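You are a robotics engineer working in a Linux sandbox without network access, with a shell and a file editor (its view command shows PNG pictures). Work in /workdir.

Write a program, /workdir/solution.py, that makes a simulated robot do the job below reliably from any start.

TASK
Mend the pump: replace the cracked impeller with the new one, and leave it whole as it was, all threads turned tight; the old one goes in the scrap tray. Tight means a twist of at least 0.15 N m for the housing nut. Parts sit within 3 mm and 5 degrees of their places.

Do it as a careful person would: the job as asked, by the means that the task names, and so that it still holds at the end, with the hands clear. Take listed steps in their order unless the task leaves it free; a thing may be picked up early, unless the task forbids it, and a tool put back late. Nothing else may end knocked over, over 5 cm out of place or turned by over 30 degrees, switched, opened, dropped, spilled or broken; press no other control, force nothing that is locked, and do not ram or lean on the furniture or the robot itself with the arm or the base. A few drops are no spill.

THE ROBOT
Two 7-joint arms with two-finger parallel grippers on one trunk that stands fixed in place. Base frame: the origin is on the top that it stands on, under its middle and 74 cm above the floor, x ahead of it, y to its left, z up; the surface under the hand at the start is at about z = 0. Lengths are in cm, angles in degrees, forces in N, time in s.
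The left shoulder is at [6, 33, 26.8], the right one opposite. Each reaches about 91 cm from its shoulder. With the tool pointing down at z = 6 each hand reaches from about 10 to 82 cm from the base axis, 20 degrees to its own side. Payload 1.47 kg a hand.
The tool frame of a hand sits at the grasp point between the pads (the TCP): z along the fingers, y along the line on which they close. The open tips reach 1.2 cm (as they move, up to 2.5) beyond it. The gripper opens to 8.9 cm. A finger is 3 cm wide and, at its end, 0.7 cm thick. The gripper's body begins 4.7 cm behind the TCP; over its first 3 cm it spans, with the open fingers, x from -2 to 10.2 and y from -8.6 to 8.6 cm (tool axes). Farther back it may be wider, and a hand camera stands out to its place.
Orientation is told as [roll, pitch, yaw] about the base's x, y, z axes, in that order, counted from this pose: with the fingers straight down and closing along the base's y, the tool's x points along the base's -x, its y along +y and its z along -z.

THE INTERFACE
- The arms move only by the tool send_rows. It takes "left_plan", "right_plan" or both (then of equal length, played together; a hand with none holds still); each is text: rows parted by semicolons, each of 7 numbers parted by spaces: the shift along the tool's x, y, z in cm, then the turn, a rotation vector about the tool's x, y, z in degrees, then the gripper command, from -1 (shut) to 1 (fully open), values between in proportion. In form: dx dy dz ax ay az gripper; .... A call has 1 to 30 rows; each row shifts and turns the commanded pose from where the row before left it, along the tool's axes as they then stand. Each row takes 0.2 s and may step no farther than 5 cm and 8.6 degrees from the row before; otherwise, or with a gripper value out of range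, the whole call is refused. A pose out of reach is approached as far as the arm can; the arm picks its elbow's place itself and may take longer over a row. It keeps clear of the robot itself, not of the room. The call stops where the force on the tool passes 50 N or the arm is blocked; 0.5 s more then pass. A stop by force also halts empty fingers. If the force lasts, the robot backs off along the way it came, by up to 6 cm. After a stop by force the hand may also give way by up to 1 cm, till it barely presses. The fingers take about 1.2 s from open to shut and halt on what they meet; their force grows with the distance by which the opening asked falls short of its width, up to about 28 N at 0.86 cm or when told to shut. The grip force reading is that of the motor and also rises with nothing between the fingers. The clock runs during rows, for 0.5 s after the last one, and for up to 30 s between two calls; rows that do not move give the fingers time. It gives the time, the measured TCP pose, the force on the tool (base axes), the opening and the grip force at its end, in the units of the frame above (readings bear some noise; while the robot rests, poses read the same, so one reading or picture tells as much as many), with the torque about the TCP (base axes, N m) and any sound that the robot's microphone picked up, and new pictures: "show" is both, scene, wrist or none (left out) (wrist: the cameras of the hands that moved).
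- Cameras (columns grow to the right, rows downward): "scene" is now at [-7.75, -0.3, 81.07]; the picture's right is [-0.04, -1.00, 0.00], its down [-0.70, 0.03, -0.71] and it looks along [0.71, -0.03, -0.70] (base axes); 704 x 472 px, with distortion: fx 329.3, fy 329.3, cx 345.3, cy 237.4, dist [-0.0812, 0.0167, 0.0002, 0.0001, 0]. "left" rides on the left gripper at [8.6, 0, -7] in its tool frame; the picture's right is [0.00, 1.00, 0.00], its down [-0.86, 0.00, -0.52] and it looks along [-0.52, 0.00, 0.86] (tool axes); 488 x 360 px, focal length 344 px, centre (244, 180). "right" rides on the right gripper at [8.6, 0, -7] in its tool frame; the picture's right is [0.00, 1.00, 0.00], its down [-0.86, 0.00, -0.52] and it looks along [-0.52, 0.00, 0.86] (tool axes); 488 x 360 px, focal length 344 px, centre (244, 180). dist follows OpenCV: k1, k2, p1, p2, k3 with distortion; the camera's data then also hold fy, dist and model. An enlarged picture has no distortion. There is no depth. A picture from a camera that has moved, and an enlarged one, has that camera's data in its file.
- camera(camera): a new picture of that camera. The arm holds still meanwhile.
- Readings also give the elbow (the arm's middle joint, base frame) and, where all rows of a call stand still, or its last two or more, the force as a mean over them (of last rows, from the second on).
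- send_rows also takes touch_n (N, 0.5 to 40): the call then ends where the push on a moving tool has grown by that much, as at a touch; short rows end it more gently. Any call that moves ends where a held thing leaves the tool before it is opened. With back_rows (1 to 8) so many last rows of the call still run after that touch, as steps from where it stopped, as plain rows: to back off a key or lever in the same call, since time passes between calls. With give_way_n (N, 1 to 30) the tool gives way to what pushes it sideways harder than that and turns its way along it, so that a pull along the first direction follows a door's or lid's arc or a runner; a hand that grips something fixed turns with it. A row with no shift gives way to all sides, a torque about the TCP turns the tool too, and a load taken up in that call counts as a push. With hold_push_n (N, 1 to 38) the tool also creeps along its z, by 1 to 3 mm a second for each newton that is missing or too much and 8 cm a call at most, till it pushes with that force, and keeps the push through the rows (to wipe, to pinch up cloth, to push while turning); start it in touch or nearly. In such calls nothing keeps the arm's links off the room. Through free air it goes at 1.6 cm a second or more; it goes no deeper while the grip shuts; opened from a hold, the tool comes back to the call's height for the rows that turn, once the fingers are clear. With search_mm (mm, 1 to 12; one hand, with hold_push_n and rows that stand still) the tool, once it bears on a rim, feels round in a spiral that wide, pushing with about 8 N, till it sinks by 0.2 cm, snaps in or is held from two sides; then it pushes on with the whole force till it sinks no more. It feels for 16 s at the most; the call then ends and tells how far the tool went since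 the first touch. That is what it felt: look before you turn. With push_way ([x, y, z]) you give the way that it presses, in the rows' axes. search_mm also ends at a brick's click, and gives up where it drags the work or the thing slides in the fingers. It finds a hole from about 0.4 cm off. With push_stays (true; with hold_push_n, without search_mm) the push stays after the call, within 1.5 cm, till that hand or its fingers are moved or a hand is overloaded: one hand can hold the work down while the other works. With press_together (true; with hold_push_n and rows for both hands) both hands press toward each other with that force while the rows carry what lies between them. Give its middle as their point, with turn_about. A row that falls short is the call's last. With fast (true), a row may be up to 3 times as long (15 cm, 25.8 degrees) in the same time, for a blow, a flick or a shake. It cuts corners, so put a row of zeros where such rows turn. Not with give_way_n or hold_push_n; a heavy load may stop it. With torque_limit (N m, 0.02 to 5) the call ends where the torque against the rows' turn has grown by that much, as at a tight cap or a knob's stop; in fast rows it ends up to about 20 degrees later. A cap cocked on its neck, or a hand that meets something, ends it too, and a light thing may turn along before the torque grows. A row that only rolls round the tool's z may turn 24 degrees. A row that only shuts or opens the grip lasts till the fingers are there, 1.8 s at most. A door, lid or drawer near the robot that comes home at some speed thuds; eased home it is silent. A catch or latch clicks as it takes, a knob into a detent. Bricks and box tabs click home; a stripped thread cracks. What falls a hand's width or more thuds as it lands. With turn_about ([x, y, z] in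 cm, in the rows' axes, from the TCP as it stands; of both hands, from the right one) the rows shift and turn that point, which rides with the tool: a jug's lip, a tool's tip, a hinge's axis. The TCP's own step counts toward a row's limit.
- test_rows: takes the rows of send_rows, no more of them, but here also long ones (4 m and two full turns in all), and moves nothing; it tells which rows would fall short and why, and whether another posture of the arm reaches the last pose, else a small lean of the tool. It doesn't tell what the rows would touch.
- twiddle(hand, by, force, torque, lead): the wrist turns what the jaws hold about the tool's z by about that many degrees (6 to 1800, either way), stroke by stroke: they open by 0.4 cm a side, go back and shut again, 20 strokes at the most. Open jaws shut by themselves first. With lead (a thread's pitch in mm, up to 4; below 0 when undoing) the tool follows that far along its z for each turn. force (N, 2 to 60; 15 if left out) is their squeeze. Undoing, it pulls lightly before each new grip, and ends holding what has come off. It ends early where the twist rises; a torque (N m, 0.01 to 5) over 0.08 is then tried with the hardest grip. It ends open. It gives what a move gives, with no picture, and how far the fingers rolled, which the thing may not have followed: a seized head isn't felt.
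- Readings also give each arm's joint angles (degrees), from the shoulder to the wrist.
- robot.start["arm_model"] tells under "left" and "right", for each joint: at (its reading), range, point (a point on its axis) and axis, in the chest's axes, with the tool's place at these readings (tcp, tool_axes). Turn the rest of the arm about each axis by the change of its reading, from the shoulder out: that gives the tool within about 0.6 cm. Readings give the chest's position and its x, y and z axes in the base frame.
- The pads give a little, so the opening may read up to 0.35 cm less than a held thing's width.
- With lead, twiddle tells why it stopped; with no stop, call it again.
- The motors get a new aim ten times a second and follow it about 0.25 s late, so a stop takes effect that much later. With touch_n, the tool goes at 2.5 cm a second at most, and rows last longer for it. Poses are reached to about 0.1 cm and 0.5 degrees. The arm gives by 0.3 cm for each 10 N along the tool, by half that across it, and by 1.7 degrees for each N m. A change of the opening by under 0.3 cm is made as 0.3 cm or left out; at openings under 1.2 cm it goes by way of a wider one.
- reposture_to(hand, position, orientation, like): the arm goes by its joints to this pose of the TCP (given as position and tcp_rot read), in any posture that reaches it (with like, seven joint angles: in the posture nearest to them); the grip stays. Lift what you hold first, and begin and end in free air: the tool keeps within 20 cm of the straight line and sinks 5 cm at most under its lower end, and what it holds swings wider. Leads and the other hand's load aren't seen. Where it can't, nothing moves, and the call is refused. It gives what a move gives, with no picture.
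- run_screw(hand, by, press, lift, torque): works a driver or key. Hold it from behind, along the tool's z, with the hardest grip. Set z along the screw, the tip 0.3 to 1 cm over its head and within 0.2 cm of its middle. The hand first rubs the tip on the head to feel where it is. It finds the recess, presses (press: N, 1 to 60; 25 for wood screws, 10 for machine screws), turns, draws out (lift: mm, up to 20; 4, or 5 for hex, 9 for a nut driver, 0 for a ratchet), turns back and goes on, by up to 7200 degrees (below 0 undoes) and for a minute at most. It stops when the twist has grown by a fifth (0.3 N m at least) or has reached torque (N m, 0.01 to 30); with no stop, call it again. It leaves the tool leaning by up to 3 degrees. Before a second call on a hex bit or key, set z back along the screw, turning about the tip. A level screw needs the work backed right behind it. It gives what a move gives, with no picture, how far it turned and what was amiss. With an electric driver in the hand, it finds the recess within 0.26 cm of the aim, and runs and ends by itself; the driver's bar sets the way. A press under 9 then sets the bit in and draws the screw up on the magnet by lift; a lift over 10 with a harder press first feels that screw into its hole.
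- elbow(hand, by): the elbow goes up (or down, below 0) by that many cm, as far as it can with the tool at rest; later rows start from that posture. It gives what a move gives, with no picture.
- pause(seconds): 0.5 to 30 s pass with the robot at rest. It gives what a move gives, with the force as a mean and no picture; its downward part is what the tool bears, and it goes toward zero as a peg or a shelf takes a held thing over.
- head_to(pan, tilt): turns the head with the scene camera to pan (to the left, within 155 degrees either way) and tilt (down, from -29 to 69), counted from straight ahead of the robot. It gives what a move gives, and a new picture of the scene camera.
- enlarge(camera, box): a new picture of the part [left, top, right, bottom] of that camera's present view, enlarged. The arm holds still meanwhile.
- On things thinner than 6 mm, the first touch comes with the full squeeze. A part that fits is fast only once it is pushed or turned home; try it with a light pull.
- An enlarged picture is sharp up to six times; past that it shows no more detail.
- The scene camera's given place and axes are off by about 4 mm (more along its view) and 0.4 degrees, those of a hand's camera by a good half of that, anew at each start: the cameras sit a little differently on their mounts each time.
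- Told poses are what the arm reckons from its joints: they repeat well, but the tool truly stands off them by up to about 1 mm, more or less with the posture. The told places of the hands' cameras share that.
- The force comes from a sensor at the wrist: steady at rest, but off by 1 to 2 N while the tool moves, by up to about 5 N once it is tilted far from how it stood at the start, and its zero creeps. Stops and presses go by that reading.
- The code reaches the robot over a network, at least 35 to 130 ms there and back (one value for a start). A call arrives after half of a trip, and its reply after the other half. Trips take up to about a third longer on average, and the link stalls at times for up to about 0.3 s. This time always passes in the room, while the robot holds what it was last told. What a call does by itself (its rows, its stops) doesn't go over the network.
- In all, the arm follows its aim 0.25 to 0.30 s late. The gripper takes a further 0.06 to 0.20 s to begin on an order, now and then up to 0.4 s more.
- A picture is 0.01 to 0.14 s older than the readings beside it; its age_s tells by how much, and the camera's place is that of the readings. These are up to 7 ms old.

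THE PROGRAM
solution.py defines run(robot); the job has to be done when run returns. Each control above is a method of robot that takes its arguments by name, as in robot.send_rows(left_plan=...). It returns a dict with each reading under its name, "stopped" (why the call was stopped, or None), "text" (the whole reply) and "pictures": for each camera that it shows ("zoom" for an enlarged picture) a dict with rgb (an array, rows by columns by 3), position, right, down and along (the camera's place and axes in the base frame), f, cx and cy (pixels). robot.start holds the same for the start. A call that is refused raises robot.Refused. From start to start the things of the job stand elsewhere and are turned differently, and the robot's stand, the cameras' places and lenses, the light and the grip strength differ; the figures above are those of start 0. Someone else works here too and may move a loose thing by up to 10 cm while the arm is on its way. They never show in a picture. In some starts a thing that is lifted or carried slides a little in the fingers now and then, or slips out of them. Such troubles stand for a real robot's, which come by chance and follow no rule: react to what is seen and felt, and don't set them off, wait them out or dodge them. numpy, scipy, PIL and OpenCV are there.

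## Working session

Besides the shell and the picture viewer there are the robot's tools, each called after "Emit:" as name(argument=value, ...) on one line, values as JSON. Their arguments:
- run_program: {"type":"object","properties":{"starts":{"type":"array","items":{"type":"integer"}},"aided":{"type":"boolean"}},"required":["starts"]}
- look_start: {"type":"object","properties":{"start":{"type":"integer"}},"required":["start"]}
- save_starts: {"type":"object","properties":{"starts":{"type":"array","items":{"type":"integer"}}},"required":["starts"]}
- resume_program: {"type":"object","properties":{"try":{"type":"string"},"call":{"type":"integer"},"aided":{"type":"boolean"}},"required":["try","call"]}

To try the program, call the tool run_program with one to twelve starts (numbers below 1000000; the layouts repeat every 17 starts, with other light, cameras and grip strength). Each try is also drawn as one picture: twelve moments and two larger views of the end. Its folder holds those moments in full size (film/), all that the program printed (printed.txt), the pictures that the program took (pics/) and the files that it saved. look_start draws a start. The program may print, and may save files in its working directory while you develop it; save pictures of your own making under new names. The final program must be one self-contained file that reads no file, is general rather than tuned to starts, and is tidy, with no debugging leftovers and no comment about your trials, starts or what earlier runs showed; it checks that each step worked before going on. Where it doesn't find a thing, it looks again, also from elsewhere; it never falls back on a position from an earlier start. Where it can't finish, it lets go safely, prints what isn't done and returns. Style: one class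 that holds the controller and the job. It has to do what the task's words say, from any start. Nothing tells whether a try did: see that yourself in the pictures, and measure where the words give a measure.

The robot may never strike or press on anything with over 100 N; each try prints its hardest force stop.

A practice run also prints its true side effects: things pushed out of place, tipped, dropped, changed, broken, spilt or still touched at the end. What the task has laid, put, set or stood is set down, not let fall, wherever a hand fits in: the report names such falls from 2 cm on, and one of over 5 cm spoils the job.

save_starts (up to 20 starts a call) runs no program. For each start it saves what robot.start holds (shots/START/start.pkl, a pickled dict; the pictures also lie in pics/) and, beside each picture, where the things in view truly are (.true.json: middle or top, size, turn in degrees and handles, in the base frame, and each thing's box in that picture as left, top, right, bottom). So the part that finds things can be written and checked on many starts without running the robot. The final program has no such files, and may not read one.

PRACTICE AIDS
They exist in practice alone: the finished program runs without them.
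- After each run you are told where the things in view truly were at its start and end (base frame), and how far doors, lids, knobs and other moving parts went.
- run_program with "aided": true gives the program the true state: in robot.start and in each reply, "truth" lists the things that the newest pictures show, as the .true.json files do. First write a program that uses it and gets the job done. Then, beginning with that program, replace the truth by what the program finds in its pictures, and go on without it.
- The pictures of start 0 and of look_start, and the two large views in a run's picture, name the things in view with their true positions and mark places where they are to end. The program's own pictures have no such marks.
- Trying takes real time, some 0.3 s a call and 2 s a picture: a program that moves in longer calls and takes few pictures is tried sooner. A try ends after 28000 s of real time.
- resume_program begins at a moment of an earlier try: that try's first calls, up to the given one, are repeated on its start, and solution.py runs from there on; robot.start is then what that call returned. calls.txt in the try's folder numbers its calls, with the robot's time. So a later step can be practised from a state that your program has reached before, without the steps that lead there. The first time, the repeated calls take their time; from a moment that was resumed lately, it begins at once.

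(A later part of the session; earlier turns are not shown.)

```bash
cd /workdir && ls && wc -l src/*.py dev/*.py && cat src/geo.py src/shapes.py
```

```text
dev
pics
runs
shots
solution.py
src
start0
  214 src/geo.py
  734 src/job.py
   78 src/shapes.py
  224 src/vision.py
   10 dev/build.py
   50 dev/common.py
   81 dev/ctl.py
   24 dev/e1.py
   29 dev/e2.py
   10 dev/e3.py
   27 dev/e4.py
   81 dev/e5.py
   14 dev/e6.py
   38 dev/e7.py
   11 dev/ed.py
   52 dev/lib.py
   14 dev/mont.py
   87 dev/shim.py
   23 dev/t1.py
   33 dev/t2.py
   16 dev/t3.py
   13 dev/t4.py
   23 dev/tw.py
   16 dev/vis.py
   31 dev/x1.py
    6 dev/x2.py
 1939 total
"""Mends the pump: nuts and housing off, impeller swapped, housing and nuts back on.

Lengths are in cm and angles in degrees. A pose, of a hand or of a part, is
[x, y, z, yaw, lean about x, lean about y]; a hand's yaw counts whole turns.
A part's pose is that of the middle of its foot.
"""
import cv2
import numpy as np
from scipy.spatial.transform import Rotation

SIDE = {'left': 1, 'right': -1}
UP = np.array([0., 0., 1.])
FLIP = np.diag([-1., 1., -1.])      # the tool's axes at yaw 0, fingers down
ALL, LEVEL, FLAT = [0, 1, 2, 3, 4, 5], [0, 1, 2, 3], [0, 1, 3]     # the free terms of a fit
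TRAVEL, PARKED = 20., 33.           # heights of the TCP: over the kit, over everything
OPEN_PLACE = (32., 0.)              # ahead of the trunk, where either hand can turn freely
ROLL = 145                          # how far the wrist rolls to either side of its middle
MAP_MIDDLE, MAP_HALF, CELL = (45., 0.), 65., .5
ATTEMPTS = 8


# ---------------------------------------------------------------- geometry

def turn(vector):
    return Rotation.from_rotvec(vector, degrees=True).as_matrix()


def heading(angle):
    return np.stack([np.cos(np.radians(angle)), np.sin(np.radians(angle))], -1)


def bearing(vector):
    return np.degrees(np.arctan2(vector[1], vector[0]))


def nearest(angle, to, period=360.):
    """The angle, shifted by whole periods to lie nearest to another."""
    return angle - period * np.round((angle - to) / period)


def apart(a, b):
    return float(np.hypot(a[0] - b[0], a[1] - b[1]))


def pose_at(place, z, yaw=0., lean=(0., 0.)):
    return np.array([place[0], place[1], z, yaw, lean[0], lean[1]], float)


def raised(pose, by):
    return pose + [0, 0, by, 0, 0, 0]


def backed(pose, by):
    """The pose moved along its own upward axis."""
    return pose + np.r_[by * axes(pose)[:, 2], 0, 0, 0]


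def axes(pose):
    return turn([pose[4], pose[5], 0]) @ turn([0, 0, pose[3]])


def tilt(pose):
    return float(np.hypot(pose[4], pose[5]))


def pose_of(place, rotation, yaw_near=0.):
    hinge = np.cross(UP, rotation[:, 2])
    sine = np.linalg.norm(hinge)
    lean = (hinge / sine if sine > 1e-9 else np.array([1., 0, 0])) \
        * np.degrees(np.arctan2(sine, rotation[2, 2]))
    yaw = bearing(turn(lean).T @ rotation[:, 0])
    return pose_at(place, place[2], nearest(yaw, yaw_near), lean)


def compose(a, b):
    """Pose b, given in the frame of pose a, in the frame that a is given in."""
    return pose_of(a[:3] + axes(a) @ b[:3], axes(a) @ axes(b), a[3] + b[3])


def inverse(pose):
    return pose_of(-pose[:3] @ axes(pose), axes(pose).T, -pose[3])


def finger_reach(width):
    """How far the finger tips stand beyond the TCP at this opening."""
    return float(np.interp(width, [0, 2.2, 3.6, 5.3, 6.7, 8.9], [2.47, 2.56, 2.49, 2.27, 1.98, 1.29]))


def shoulder(hand):
    return np.array([6., 33. * SIDE[hand], 26.8])


def middle_yaw(hand, place):
    """The yaw that puts the wrist's roll in the middle of its range at this place."""
    return bearing(place[:2] - shoulder(hand)[:2]) + 180 * SIDE[hand]


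def wound(hand, pose):
    """The pose with its yaw brought into the wrist's range."""
    return pose_at(pose, pose[2], nearest(pose[3], middle_yaw(hand, pose)), pose[4:])


def carried_to(hand, pose, place, z):
    """An upright pose at that place with about the same roll of the wrist."""
    roll = np.clip(pose[3] - middle_yaw(hand, pose), -ROLL, ROLL)
    return pose_at(place, z, middle_yaw(hand, place) + roll)


def spun(pose, by, about):
    """The pose turned about the upright through a point."""
    rotation = turn([0, 0, by])
    return pose_of(about[:3] + rotation @ (pose[:3] - about[:3]), rotation @ axes(pose), pose[3] + by)


def leaned(hand, pose, by, about):
    """The pose leaned toward the shoulder, about a point."""
    rotation = turn([*(-by * heading(middle_yaw(hand, pose) - 90)), 0])
    return pose_of(about + rotation @ (pose[:3] - about), rotation @ axes(pose), pose[3])


def stretch(hand, pose):
    """How far the wrist lies beyond an easy reach; the arm gives out at about 4."""
    axis, out = axes(pose)[:, 2], np.r_[-heading(middle_yaw(hand, pose)), 0]
    wrist = pose[:3] + 24.7 * axis - 7.6 * (out - axis * (axis @ out))
    return np.linalg.norm(wrist - shoulder(hand)) - 60


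def strain(hand, pose):
    """How awkward the pose is for the arm: 0 is easy, 10 or more is at its limit."""
    near = 30 - apart(pose, shoulder(hand))
    twist = abs(pose[3] - middle_yaw(hand, pose)) - ROLL
    camera = pose[:3] + axes(pose) @ [-9, 0, 8]
    cramp = 24 - min(apart(camera, post) for post in (*map(shoulder, SIDE), (0, 0)))
    return np.maximum([stretch(hand, pose), near, twist, cramp], 0) ** 2 @ [1 / 2, 1 / 8, 1 / 40, 1 / 16]


def lofted(hand, pose):
    """The pose drawn back to the height for travel, and leaned as far as the arm needs to reach that."""
    pose = backed(pose, max(0, TRAVEL - pose[2]) / axes(pose)[2, 2])
    while stretch(hand, pose) > 2 and tilt(pose) < 40:
        pose = leaned(hand, pose, 3, pose[:3])
    return pose


def place_strain(hand, place):
    """How awkward it is for the arm to reach down to the place."""
    return min(strain(hand, pose_at(place, 14, middle_yaw(hand, place) + roll)) for roll in (-90, 0, 90))


def line(start, end, step, degrees=8.3):
    change = end - start
    count = int(np.ceil(max(1, np.linalg.norm(change[:3]) / step, np.linalg.norm(change[3:]) / degrees)))
    return [start + change * (k + 1) / count for k in range(count)]


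def arc(hand, start, end, step):
    """Poses from start to end along a bow round the shoulder."""
    ends = [[apart(pose, shoulder(hand)), bearing(pose[:2] - shoulder(hand)[:2])] for pose in (start, end)]
    swing = np.radians(abs(ends[1][1] - ends[0][1])) * max(ends[0][0], ends[1][0])
    length = np.linalg.norm([swing, ends[1][0] - ends[0][0], end[2] - start[2]])
    count = max(len(line(start, end, step)), int(np.ceil(length / step)))
    return [np.r_[shoulder(hand)[:2] + radius * heading(angle), pose[2:]] for (radius, angle), pose
            in zip(np.linspace(*ends, count + 1)[1:], np.linspace(start, end, count + 1)[1:])]


def route(hand, start, goal, step):
    """Poses from start to goal that pass over the kit and end slowly."""
    near, poses = backed(goal, .3), [start]
    if apart(start, goal) > 2 or abs(start[3] - goal[3]) > 20:
        up, over = lofted(hand, start), lofted(hand, near)
        poses += line(start, up, step)
        if abs(up[2] - over[2]) > 8:
            low = min(up, over, key=lambda pose: pose[2])
            inward = max(0, apart(low, shoulder(hand)) - 50) * heading(middle_yaw(hand, low))
            poses += arc(hand, up, pose_at(low[:2] + inward, max(up[2], over[2]), low[3]), step)
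        poses += arc(hand, poses[-1], over, step)
    return poses[1:] + line(poses[-1], near, step) + [goal, goal]


def rows_text(poses, width):
    """The rows that lead through the poses, from the first on, with this opening."""
    rows = []
    for start, end in zip(poses, poses[1:]):
        tool = axes(start) @ FLIP
        spin = Rotation.from_matrix(tool.T @ axes(end) @ FLIP).as_rotvec(degrees=True)
        rows.append([*((end[:3] - start[:3]) @ tool), *spin, np.clip(width / 4.45 - 1, -1, 1)])
    return ';'.join(' '.join('%.4f' % number for number in row) for row in rows)


def hand_points(width):
    """Points on the underside of the hand, in the frame of its pose."""
    half = width / 2
    finger = [(x, side * y, z) for side in (1, -1) for x, y, z in
              [(x, y, -finger_reach(width)) for x in (-1, 1) for y in (half, half + .8)]
              + [(x, y, z) for x in (-1.5, 1.5) for y, z in ((half + 1.5, 0), (half + 4.2, 3.5))]]
    body = [(x, y, z) for x in (-11, -7, -3, 2) for y in (-4.5, 0, 4.5) for z in (4.7, 9)]
    wrist = [(*(5 * heading(angle)), z) for angle in range(0, 360, 60) for z in (11, 18)]
    return np.array(finger + body + wrist, float)


def gaps(shape, pose, points):
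    """About how far each point lies outside the shape; below 0 inside."""
    local = (points - pose[:3]) @ axes(pose)
    return np.min([(local @ normals.T - limits).max(1) for normals, limits in map(faces, shape)], 0)


def faces(prism):
    outline, bottom, top = prism
    side = np.roll(outline, -1, 0) - outline
    normals = side[:, ::-1] * [1, -1] / np.linalg.norm(side, axis=1, keepdims=True)
    return (np.vstack([np.c_[normals, np.zeros(len(side))], UP, -UP]),
            np.r_[(normals * outline).sum(1), top, -bottom])


# ---------------------------------------------------------------- the kit's shapes
# A shape is a list of upright convex prisms (outline, bottom, top); one without height is a mark.

def disc(radius, bottom, top, at=(0, 0)):
    return radius * heading(np.arange(0, 360, 10)) + at, bottom, top


def ring(radius, z, at=(0, 0)):
    return disc(radius, z + .02, z + .02, at)


def block(x, y, bottom, top, yaw=0.):
    corners = np.array([[x[0], y[0]], [x[1], y[0]], [x[1], y[1]], [x[0], y[1]]])
    return corners @ turn([0, 0, yaw])[:2, :2].T, bottom, top


def flange(corner, bottom, top):
    return np.vstack([stud + corner * heading(bearing(stud) + np.linspace(-60, 60, 9))
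                      for stud in STUDS]), bottom, top


def shifted(shape, at, z):
    return [(outline + at, bottom + z, top + z) for outline, bottom, top in shape]


def fingers(width):
    """The fingers in the frame of the hand's pose."""
    sections = (1.2, .9, -finger_reach(width), 1), (1.5, 1.4, -.3, 4), (1.5, 3, 2.8, 6)
    return [block((-half, half), sorted([side * width / 2, side * (width / 2 + thick)]), bottom, top)
            for side in (1, -1) for half, thick, bottom, top in sections]


BOARD_TOP = .9
STUDS = 4.6 * heading(np.array([0., 120., 240.]))
PITCH = .1
# Heights over the pump's foot.
PLATE_TOP, SHAFT_TOP, NUT_SEAT, STUD_TOP = 6.6, 8.6, 9.7, 10.9

# Twists on a nut in N m: it bears on the housing, it is surely tight, it has had enough.
SNUG, TIGHT, ENOUGH = .12, .185, .22

NUT = [disc(1.1, .7, 1.92), disc(.79, 0, .7), ring(.315, 1.92)]
HOUSING = [disc(3.06, 0, 2.45), flange(.89, 2.45, 3.1), disc(1.09, 3.4, 4.75), ring(1.39, 3.1)] \
    + [ring(.37, 3.1, stud) for stud in STUDS]
IMPELLER = [disc(1.3, 0, 2.2), ring(.82, 2.2), ring(.64, 2.19)] \
    + [block((1.2, 2.2), (-.16, .16), 0, 2.2, yaw) for yaw in range(0, 360, 45)] \
    + [disc(.225, 0, 2.2, 2.28 * heading(yaw)) for yaw in range(0, 360, 45)]
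BARE_PUMP = [block((-6.5, 6.5), (-8, 8), 0, 2), flange(.89, 5.9, 6.5), disc(2.95, 6.5, PLATE_TOP),
             disc(.58, PLATE_TOP, SHAFT_TOP)] \
    + [disc(.3, 6.5, STUD_TOP - .3, stud) for stud in STUDS] \
    + [disc(.2, STUD_TOP - .3, STUD_TOP, stud) for stud in STUDS]
TRAY = [(np.vstack([corner + 1.2 * heading(yaw + np.linspace(0, 90, 7)) for corner, yaw in
                    (((4.3, 5.3), 0), ((-4.3, 5.3), 90), ((-4.3, -5.3), 180), ((4.3, -5.3), 270))]), 0, 2.8)]

# What the hand has to keep clear of.
PUMP_BULK = [BARE_PUMP[0], block((-3, 3), (-8, 8), 0, 6), flange(1.2, 0, 11.7)]
TRAY_BULK = [block((-5.5, 5.5), (-6.5, 6.5), 0, .4)] \
    + [block((5.1, 5.5), (-6.5, 6.5), 0, 2.8, yaw) for yaw in (0, 180)] \
    + [block((6.1, 6.5), (-5.5, 5.5), 0, 2.8, yaw) for yaw in (90, 270)]

NUTS = ['first nut', 'second nut', 'third nut']
# period: of the yaw (0: round); grip: the TCP's height over the foot; width: across the grip.
KINDS = {
    'nut': dict(shape=NUT, bulk=[disc(1.2, 0, 1.9)], radius=1.2, height=1.9, period=0,
                grip=3.1, width=2.2, opening=4.2),
    'housing': dict(shape=HOUSING, bulk=[flange(.9, 0, 4.8)], radius=5.5, height=4.8, period=120,
                    grip=6., width=2.15, opening=4.4),
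    'impeller': dict(shape=IMPELLER, bulk=[disc(2.5, 0, 2.2)], radius=2.5, height=2.2, period=45,
                     grip=2.65, width=4.85, opening=6.6),
    'tray': dict(shape=TRAY, bulk=TRAY_BULK, radius=8.5, height=2.8, period=180, opening=8.9),
    'pump': dict(shape=BARE_PUMP, bulk=PUMP_BULK, radius=8., height=11.6, period=360, opening=8.9),
}


def kind(name):
    return KINDS[name.split()[-1]]
```

```bash
cd /workdir && cat src/vision.py
```

```text
# ---------------------------------------------------------------- seeing
# A view is a dict: a picture with its camera's place ('eye') and axes, and the shapes that
# stand in the way ('covers', each with its pose).

def view_of(picture, mount=np.zeros(6), covers=()):
    frame = np.column_stack([picture['right'], picture['down'], picture['along']]).astype(float)
    told = dict(picture, eye=np.array(picture['position'], float), frame=frame, covers=list(covers),
                image=cv2.GaussianBlur(np.sqrt(np.float32(picture['rgb']) + 10), (0, 0), .8))
    return remounted(told, mount)


def remounted(view, mount):
    """The view with its camera shifted and turned about its own axes."""
    return dict(view, eye=view['eye'] + view['frame'] @ mount[:3], frame=view['frame'] @ turn(mount[3:]))


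def project(view, points):
    local = (np.asarray(points, float) - view['eye']) @ view['frame']
    x, y = np.moveaxis(local[..., :2] / np.maximum(local[..., 2:], .1), -1, 0)
    if view.get('dist') is not None:
        k1, k2, p1, p2, k3 = view['dist']
        r2 = np.minimum(x * x + y * y, 3)
        bulge = 1 + r2 * (k1 + r2 * (k2 + r2 * k3))
        x, y = (x * bulge + 2 * p1 * x * y + p2 * (r2 + 2 * x * x),
                y * bulge + 2 * p2 * x * y + p1 * (r2 + 2 * y * y))
    return np.stack([view['cx'] + view['f'] * x, view['cy'] + view.get('fy', view['f']) * y], -1)


def in_frame(view, pixels, margin=3):
    size = np.array(view['rgb'].shape[1::-1])
    return ((pixels > margin) & (pixels < size - margin)).all(-1)


def sample(image, pixels):
    return cv2.remap(image, np.float32(pixels - .5), None, cv2.INTER_LINEAR, borderMode=cv2.BORDER_REPLICATE)


def ground(centre, z, half, cell):
    """A square grid of points at height z, indexed [x, y]."""
    steps = np.arange(-round(half / cell), round(half / cell) + 1) * cell
    x, y = np.meshgrid(centre[0] + steps, centre[1] + steps, indexing='ij')
    return np.stack([x, y, np.full_like(x, z)], -1)


def blocked(prism, points, eye):
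    """Which of the points the prism hides from the eye."""
    normals, limits = faces(prism)
    room, rate = limits - points @ normals.T, (eye - points) @ normals.T + 1e-12
    enter = np.where(rate < 0, room / rate, 0).max(1)
    leave = np.where(rate > 0, room / rate, 1).min(1)
    return np.maximum(enter, 0) < leave


def seen_edges(view, shape, pose, gap=.15):
    """Points on the edges that the view shows of the shape, and their directions, in its frame."""
    rotation = axes(pose)
    eye = (view['eye'] - pose[:3]) @ rotation
    found = []
    for owner, (outline, bottom, top) in enumerate(shape):
        side = np.roll(outline, -1, 0) - outline
        length = np.linalg.norm(side, axis=1)
        facing = (side[:, ::-1] * [1, -1] * (eye[:2] - outline)).sum(1) > 0
        ends = np.cumsum(length)
        along = np.arange(gap / 2, ends[-1], gap)
        k = np.searchsorted(ends, along)
        way = side[k] / length[k, None]
        place = outline[k] + way * (along - ends[k] + length[k])[:, None]
        rims = [(top - .01, eye[2] > top), (bottom + .01, eye[2] < bottom)]
        for z, in_sight in rims if top > bottom else rims[:1]:
            found += [[*p, z, *w, 0, owner] for p, w, front in zip(place, way, facing[k])
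                      if in_sight or front and top > bottom]
        found += [[*corner, z, 0, 0, 1, owner] for corner in outline[facing != np.roll(facing, 1)]
                  for z in np.arange(bottom + gap, top - gap / 2, gap)]
    found = np.array(found)
    points, world = found[:, :3], found[:, :3] @ rotation.T + pose[:3]
    keep = in_frame(view, project(view, world))
    for owner, prism in enumerate(shape):
        if prism[2] > prism[1]:
            keep &= ~blocked(prism, points, eye) | (found[:, 6] == owner)
    for cover, at in view['covers']:
        for prism in cover:
            keep &= ~blocked(prism, (world - at[:3]) @ axes(at), (view['eye'] - at[:3]) @ axes(at))
    return points[keep], found[keep, 3:6]


def best_matches(view, shape, poses, radius, cell=.08, count=1):
    """Slides each of the poses over the level within the radius; gives the best (score, pose) pairs."""
    size = max(np.abs(prism[0]).max() for prism in shape) + 3
    level = np.mean([p[2] + max(prism[2] for prism in shape) * axes(p)[2, 2] * .8 for p in poses])
    grid = ground(poses[0], level, radius + size, cell)
    pixels = project(view, grid)
    scale = cell * view['f'] / np.linalg.norm(view['eye'] - poses[0][:3])
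    flat = sample(cv2.GaussianBlur(view['image'], (0, 0), .4 * scale), pixels)
    gx, gy = cv2.Sobel(flat, -1, 0, 1, scale=1 / 8), cv2.Sobel(flat, -1, 1, 0, scale=1 / 8)
    field = np.dstack([(gx * gx - gy * gy).sum(2), 2 * (gx * gy).sum(2)])
    field *= (in_frame(view, pixels) / ((gx * gx + gy * gy).sum(2) + .1))[..., None]
    field = cv2.GaussianBlur(np.float32(field), (0, 0), .8)
    n = round(size / cell)
    offsets = ground((0, 0), 0, (len(grid) // 2 - n) * cell, cell)
    matches = []
    for pose in poses:
        points, ways = seen_edges(view, shape, pose, 2 * cell)
        if len(points) < 10:
            continue
        rays = np.stack([points, points + .01 * ways]) @ axes(pose).T + pose[:3] - view['eye']
        start, end = (view['eye'] + rays * ((level - view['eye'][2]) / rays[..., 2:]))[..., :2]
        cells = np.round((start - poses[0][:2]) / cell).astype(int)
        inside = (np.abs(cells) <= n).all(1)
        template = np.zeros((2 * n + 1, 2 * n + 1, 2), np.float32)
        np.add.at(template, tuple(cells[inside].T + n),
                  -heading(2 * bearing((end - start)[inside].T)) / len(points))
        score = cv2.matchTemplate(field, template, cv2.TM_CCORR)
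        score[np.linalg.norm(offsets, axis=2) > radius] = -1
        for _ in range(count):
            peak = np.unravel_index(score.argmax(), score.shape)
            matches.append((float(score[peak]), pose + [*offsets[peak], 0, 0, 0]))
            score[np.linalg.norm(offsets - offsets[peak], axis=2) < 1] = -1
    return sorted(matches, key=lambda match: -match[0])


def edge_marks(view, shape, pose, reach):
    """Pairs the shape's edge points with the picture's edges that lie within reach of them."""
    points, ways = seen_edges(view, shape, pose)
    if len(points) < 12:
        return None
    world = points @ axes(pose).T + pose[:3]
    pixels = project(view, world)
    along = project(view, world + .01 * ways @ axes(pose).T) - pixels
    along /= np.linalg.norm(along, axis=1, keepdims=True) + 1e-12
    across = along[:, ::-1] * [1, -1]
    scale = view['f'] / ((world - view['eye']) @ view['frame'][:, 2])
    span = max(2.5, reach * scale.mean())
    steps = np.arange(-np.ceil(span) - 1, np.ceil(span) + 1.1, .5)
    line = pixels[:, None] + steps[:, None] * across[:, None]
    profile = sum(sample(view['image'], line + k * along[:, None]) for k in (-1, 0, 1)) / 3
    slope = np.linalg.norm(np.gradient(profile, .5, axis=1), axis=2)
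    before, middle, after = slope[:, :-2], slope[:, 1:-1], slope[:, 2:]
    peak = (middle >= before) & (middle > after) & (middle > .15)
    merit = peak * middle / (middle + .6) * np.exp(-(steps[1:-1] / span) ** 2)
    at = np.arange(len(points)), merit.argmax(1)
    bend = np.minimum(before[at] - 2 * middle[at] + after[at], -1e-6)
    offset = steps[1:-1][at[1]] + np.clip((before[at] - after[at]) / bend / 4, -.25, .25)
    weight = peak[at] * middle[at] / (middle[at] + .4)
    return points, pixels + offset[:, None] * across, across / scale[:, None], weight


def fit(views, shape, pose, free, reaches=(.3, .15, .08, .05), calibrate=False):
    """Draws the shape onto the edges in the views, by the free terms of its pose and, on request,
    the camera's mount. Gives the pose, the share of its edges that are confirmed, and the mount."""
    pose, mount = np.array(pose, float), np.zeros(6)

    def unpack(change):
        step = np.zeros(6)
        step[free] = change[:len(free)]
        rotation = turn([step[4], step[5], 0]) @ axes(pose) @ turn([0, 0, step[3]])
        return (pose_of(pose[:3] + step[:3], rotation, pose[3]),
                mount + change[len(free):] if calibrate else mount)

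    def misses(at, on):
        rotation = axes(at)
        return np.concatenate([
            ((project(remounted(view, on), points @ rotation.T + at[:3]) - pixels) * across).sum(1)
            for view, (points, pixels, across, _) in zip(views, marks)])

    size = len(free) + 6 * calibrate
    stiffness = np.r_[np.full(len(free), 1e-4), np.full(6 * calibrate, .3)]
    for reach in reaches:
        marks = [edge_marks(remounted(view, mount), shape, pose, reach) for view in views]
        if any(mark is None for mark in marks):
            return pose, 0., mount
        weight = np.concatenate([mark[3] for mark in marks])
        miss, change = misses(pose, mount), np.zeros(size)
        slopes = np.column_stack([(misses(*unpack(step)) - miss) * 100 for step in np.eye(size) / 100])
        pull = stiffness * np.r_[np.zeros(len(free)), mount][:size]
        for spread in reach * np.array([1, .5, .3, .3, .3]):
            trust = weight / (1 + ((miss + slopes @ change) / spread) ** 2)
            change = -np.linalg.solve(slopes.T * trust @ slopes + np.diag(stiffness),
                                      slopes.T @ (trust * miss) + pull)
        pose, mount = unpack(change)
    return pose, float(np.mean((np.abs(misses(pose, mount)) < .06) & (weight > 0))), mount


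def colours(view, grid):
    """Hue (degrees), saturation and value at the grid's points; the value is 0 outside the picture."""
    pixels = project(view, grid)
    rgb = sample(np.float32(view['rgb']), pixels) * in_frame(view, pixels)[..., None]
    return np.moveaxis(cv2.cvtColor(np.float32(rgb / 255), cv2.COLOR_RGB2HSV), 2, 0)


def coloured(name, hue, saturation, value):
    """Where a thing of that name could be, by its colour."""
    if name == 'board':
        return (hue > 85) & (hue < 185) & (saturation > .07) & (value > .12)
    if name == 'tray':
        return ((hue < 13) | (hue > 340)) & (saturation > .45) & (value > .2)
    if name == 'new impeller':
        return (hue > 200) & (hue < 250) & (saturation > .3) & (value > .1)
    if name == 'old impeller':
        return (value > 0) & (value < .22) & (saturation < .6)
    if name in NUTS:
        return (value > .15) & (saturation < .3) & ~coloured('board', hue, saturation, value)
    return (hue > 13) & (hue < 50) & (saturation > .35)


def morphed(mask, how, cells):
    kernel = cv2.getStructuringElement(cv2.MORPH_ELLIPSE, (cells, cells))
    return cv2.morphologyEx(np.uint8(mask), how, kernel) > 0


def patches(mask):
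    """The mask's connected patches, the largest first."""
    count, labels, stats, _ = cv2.connectedComponentsWithStats(np.uint8(mask))
    return [labels == k + 1 for k in np.argsort(-stats[1:, cv2.CC_STAT_AREA])[:40]]


def hull(mask):
    outline = cv2.convexHull(cv2.findNonZero(np.uint8(mask)))
    return cv2.fillConvexPoly(np.zeros(mask.shape, np.uint8), outline, 1) > 0


def room_within(mask):
    return cv2.distanceTransform(np.uint8(mask), cv2.DIST_L2, 5) * CELL
```

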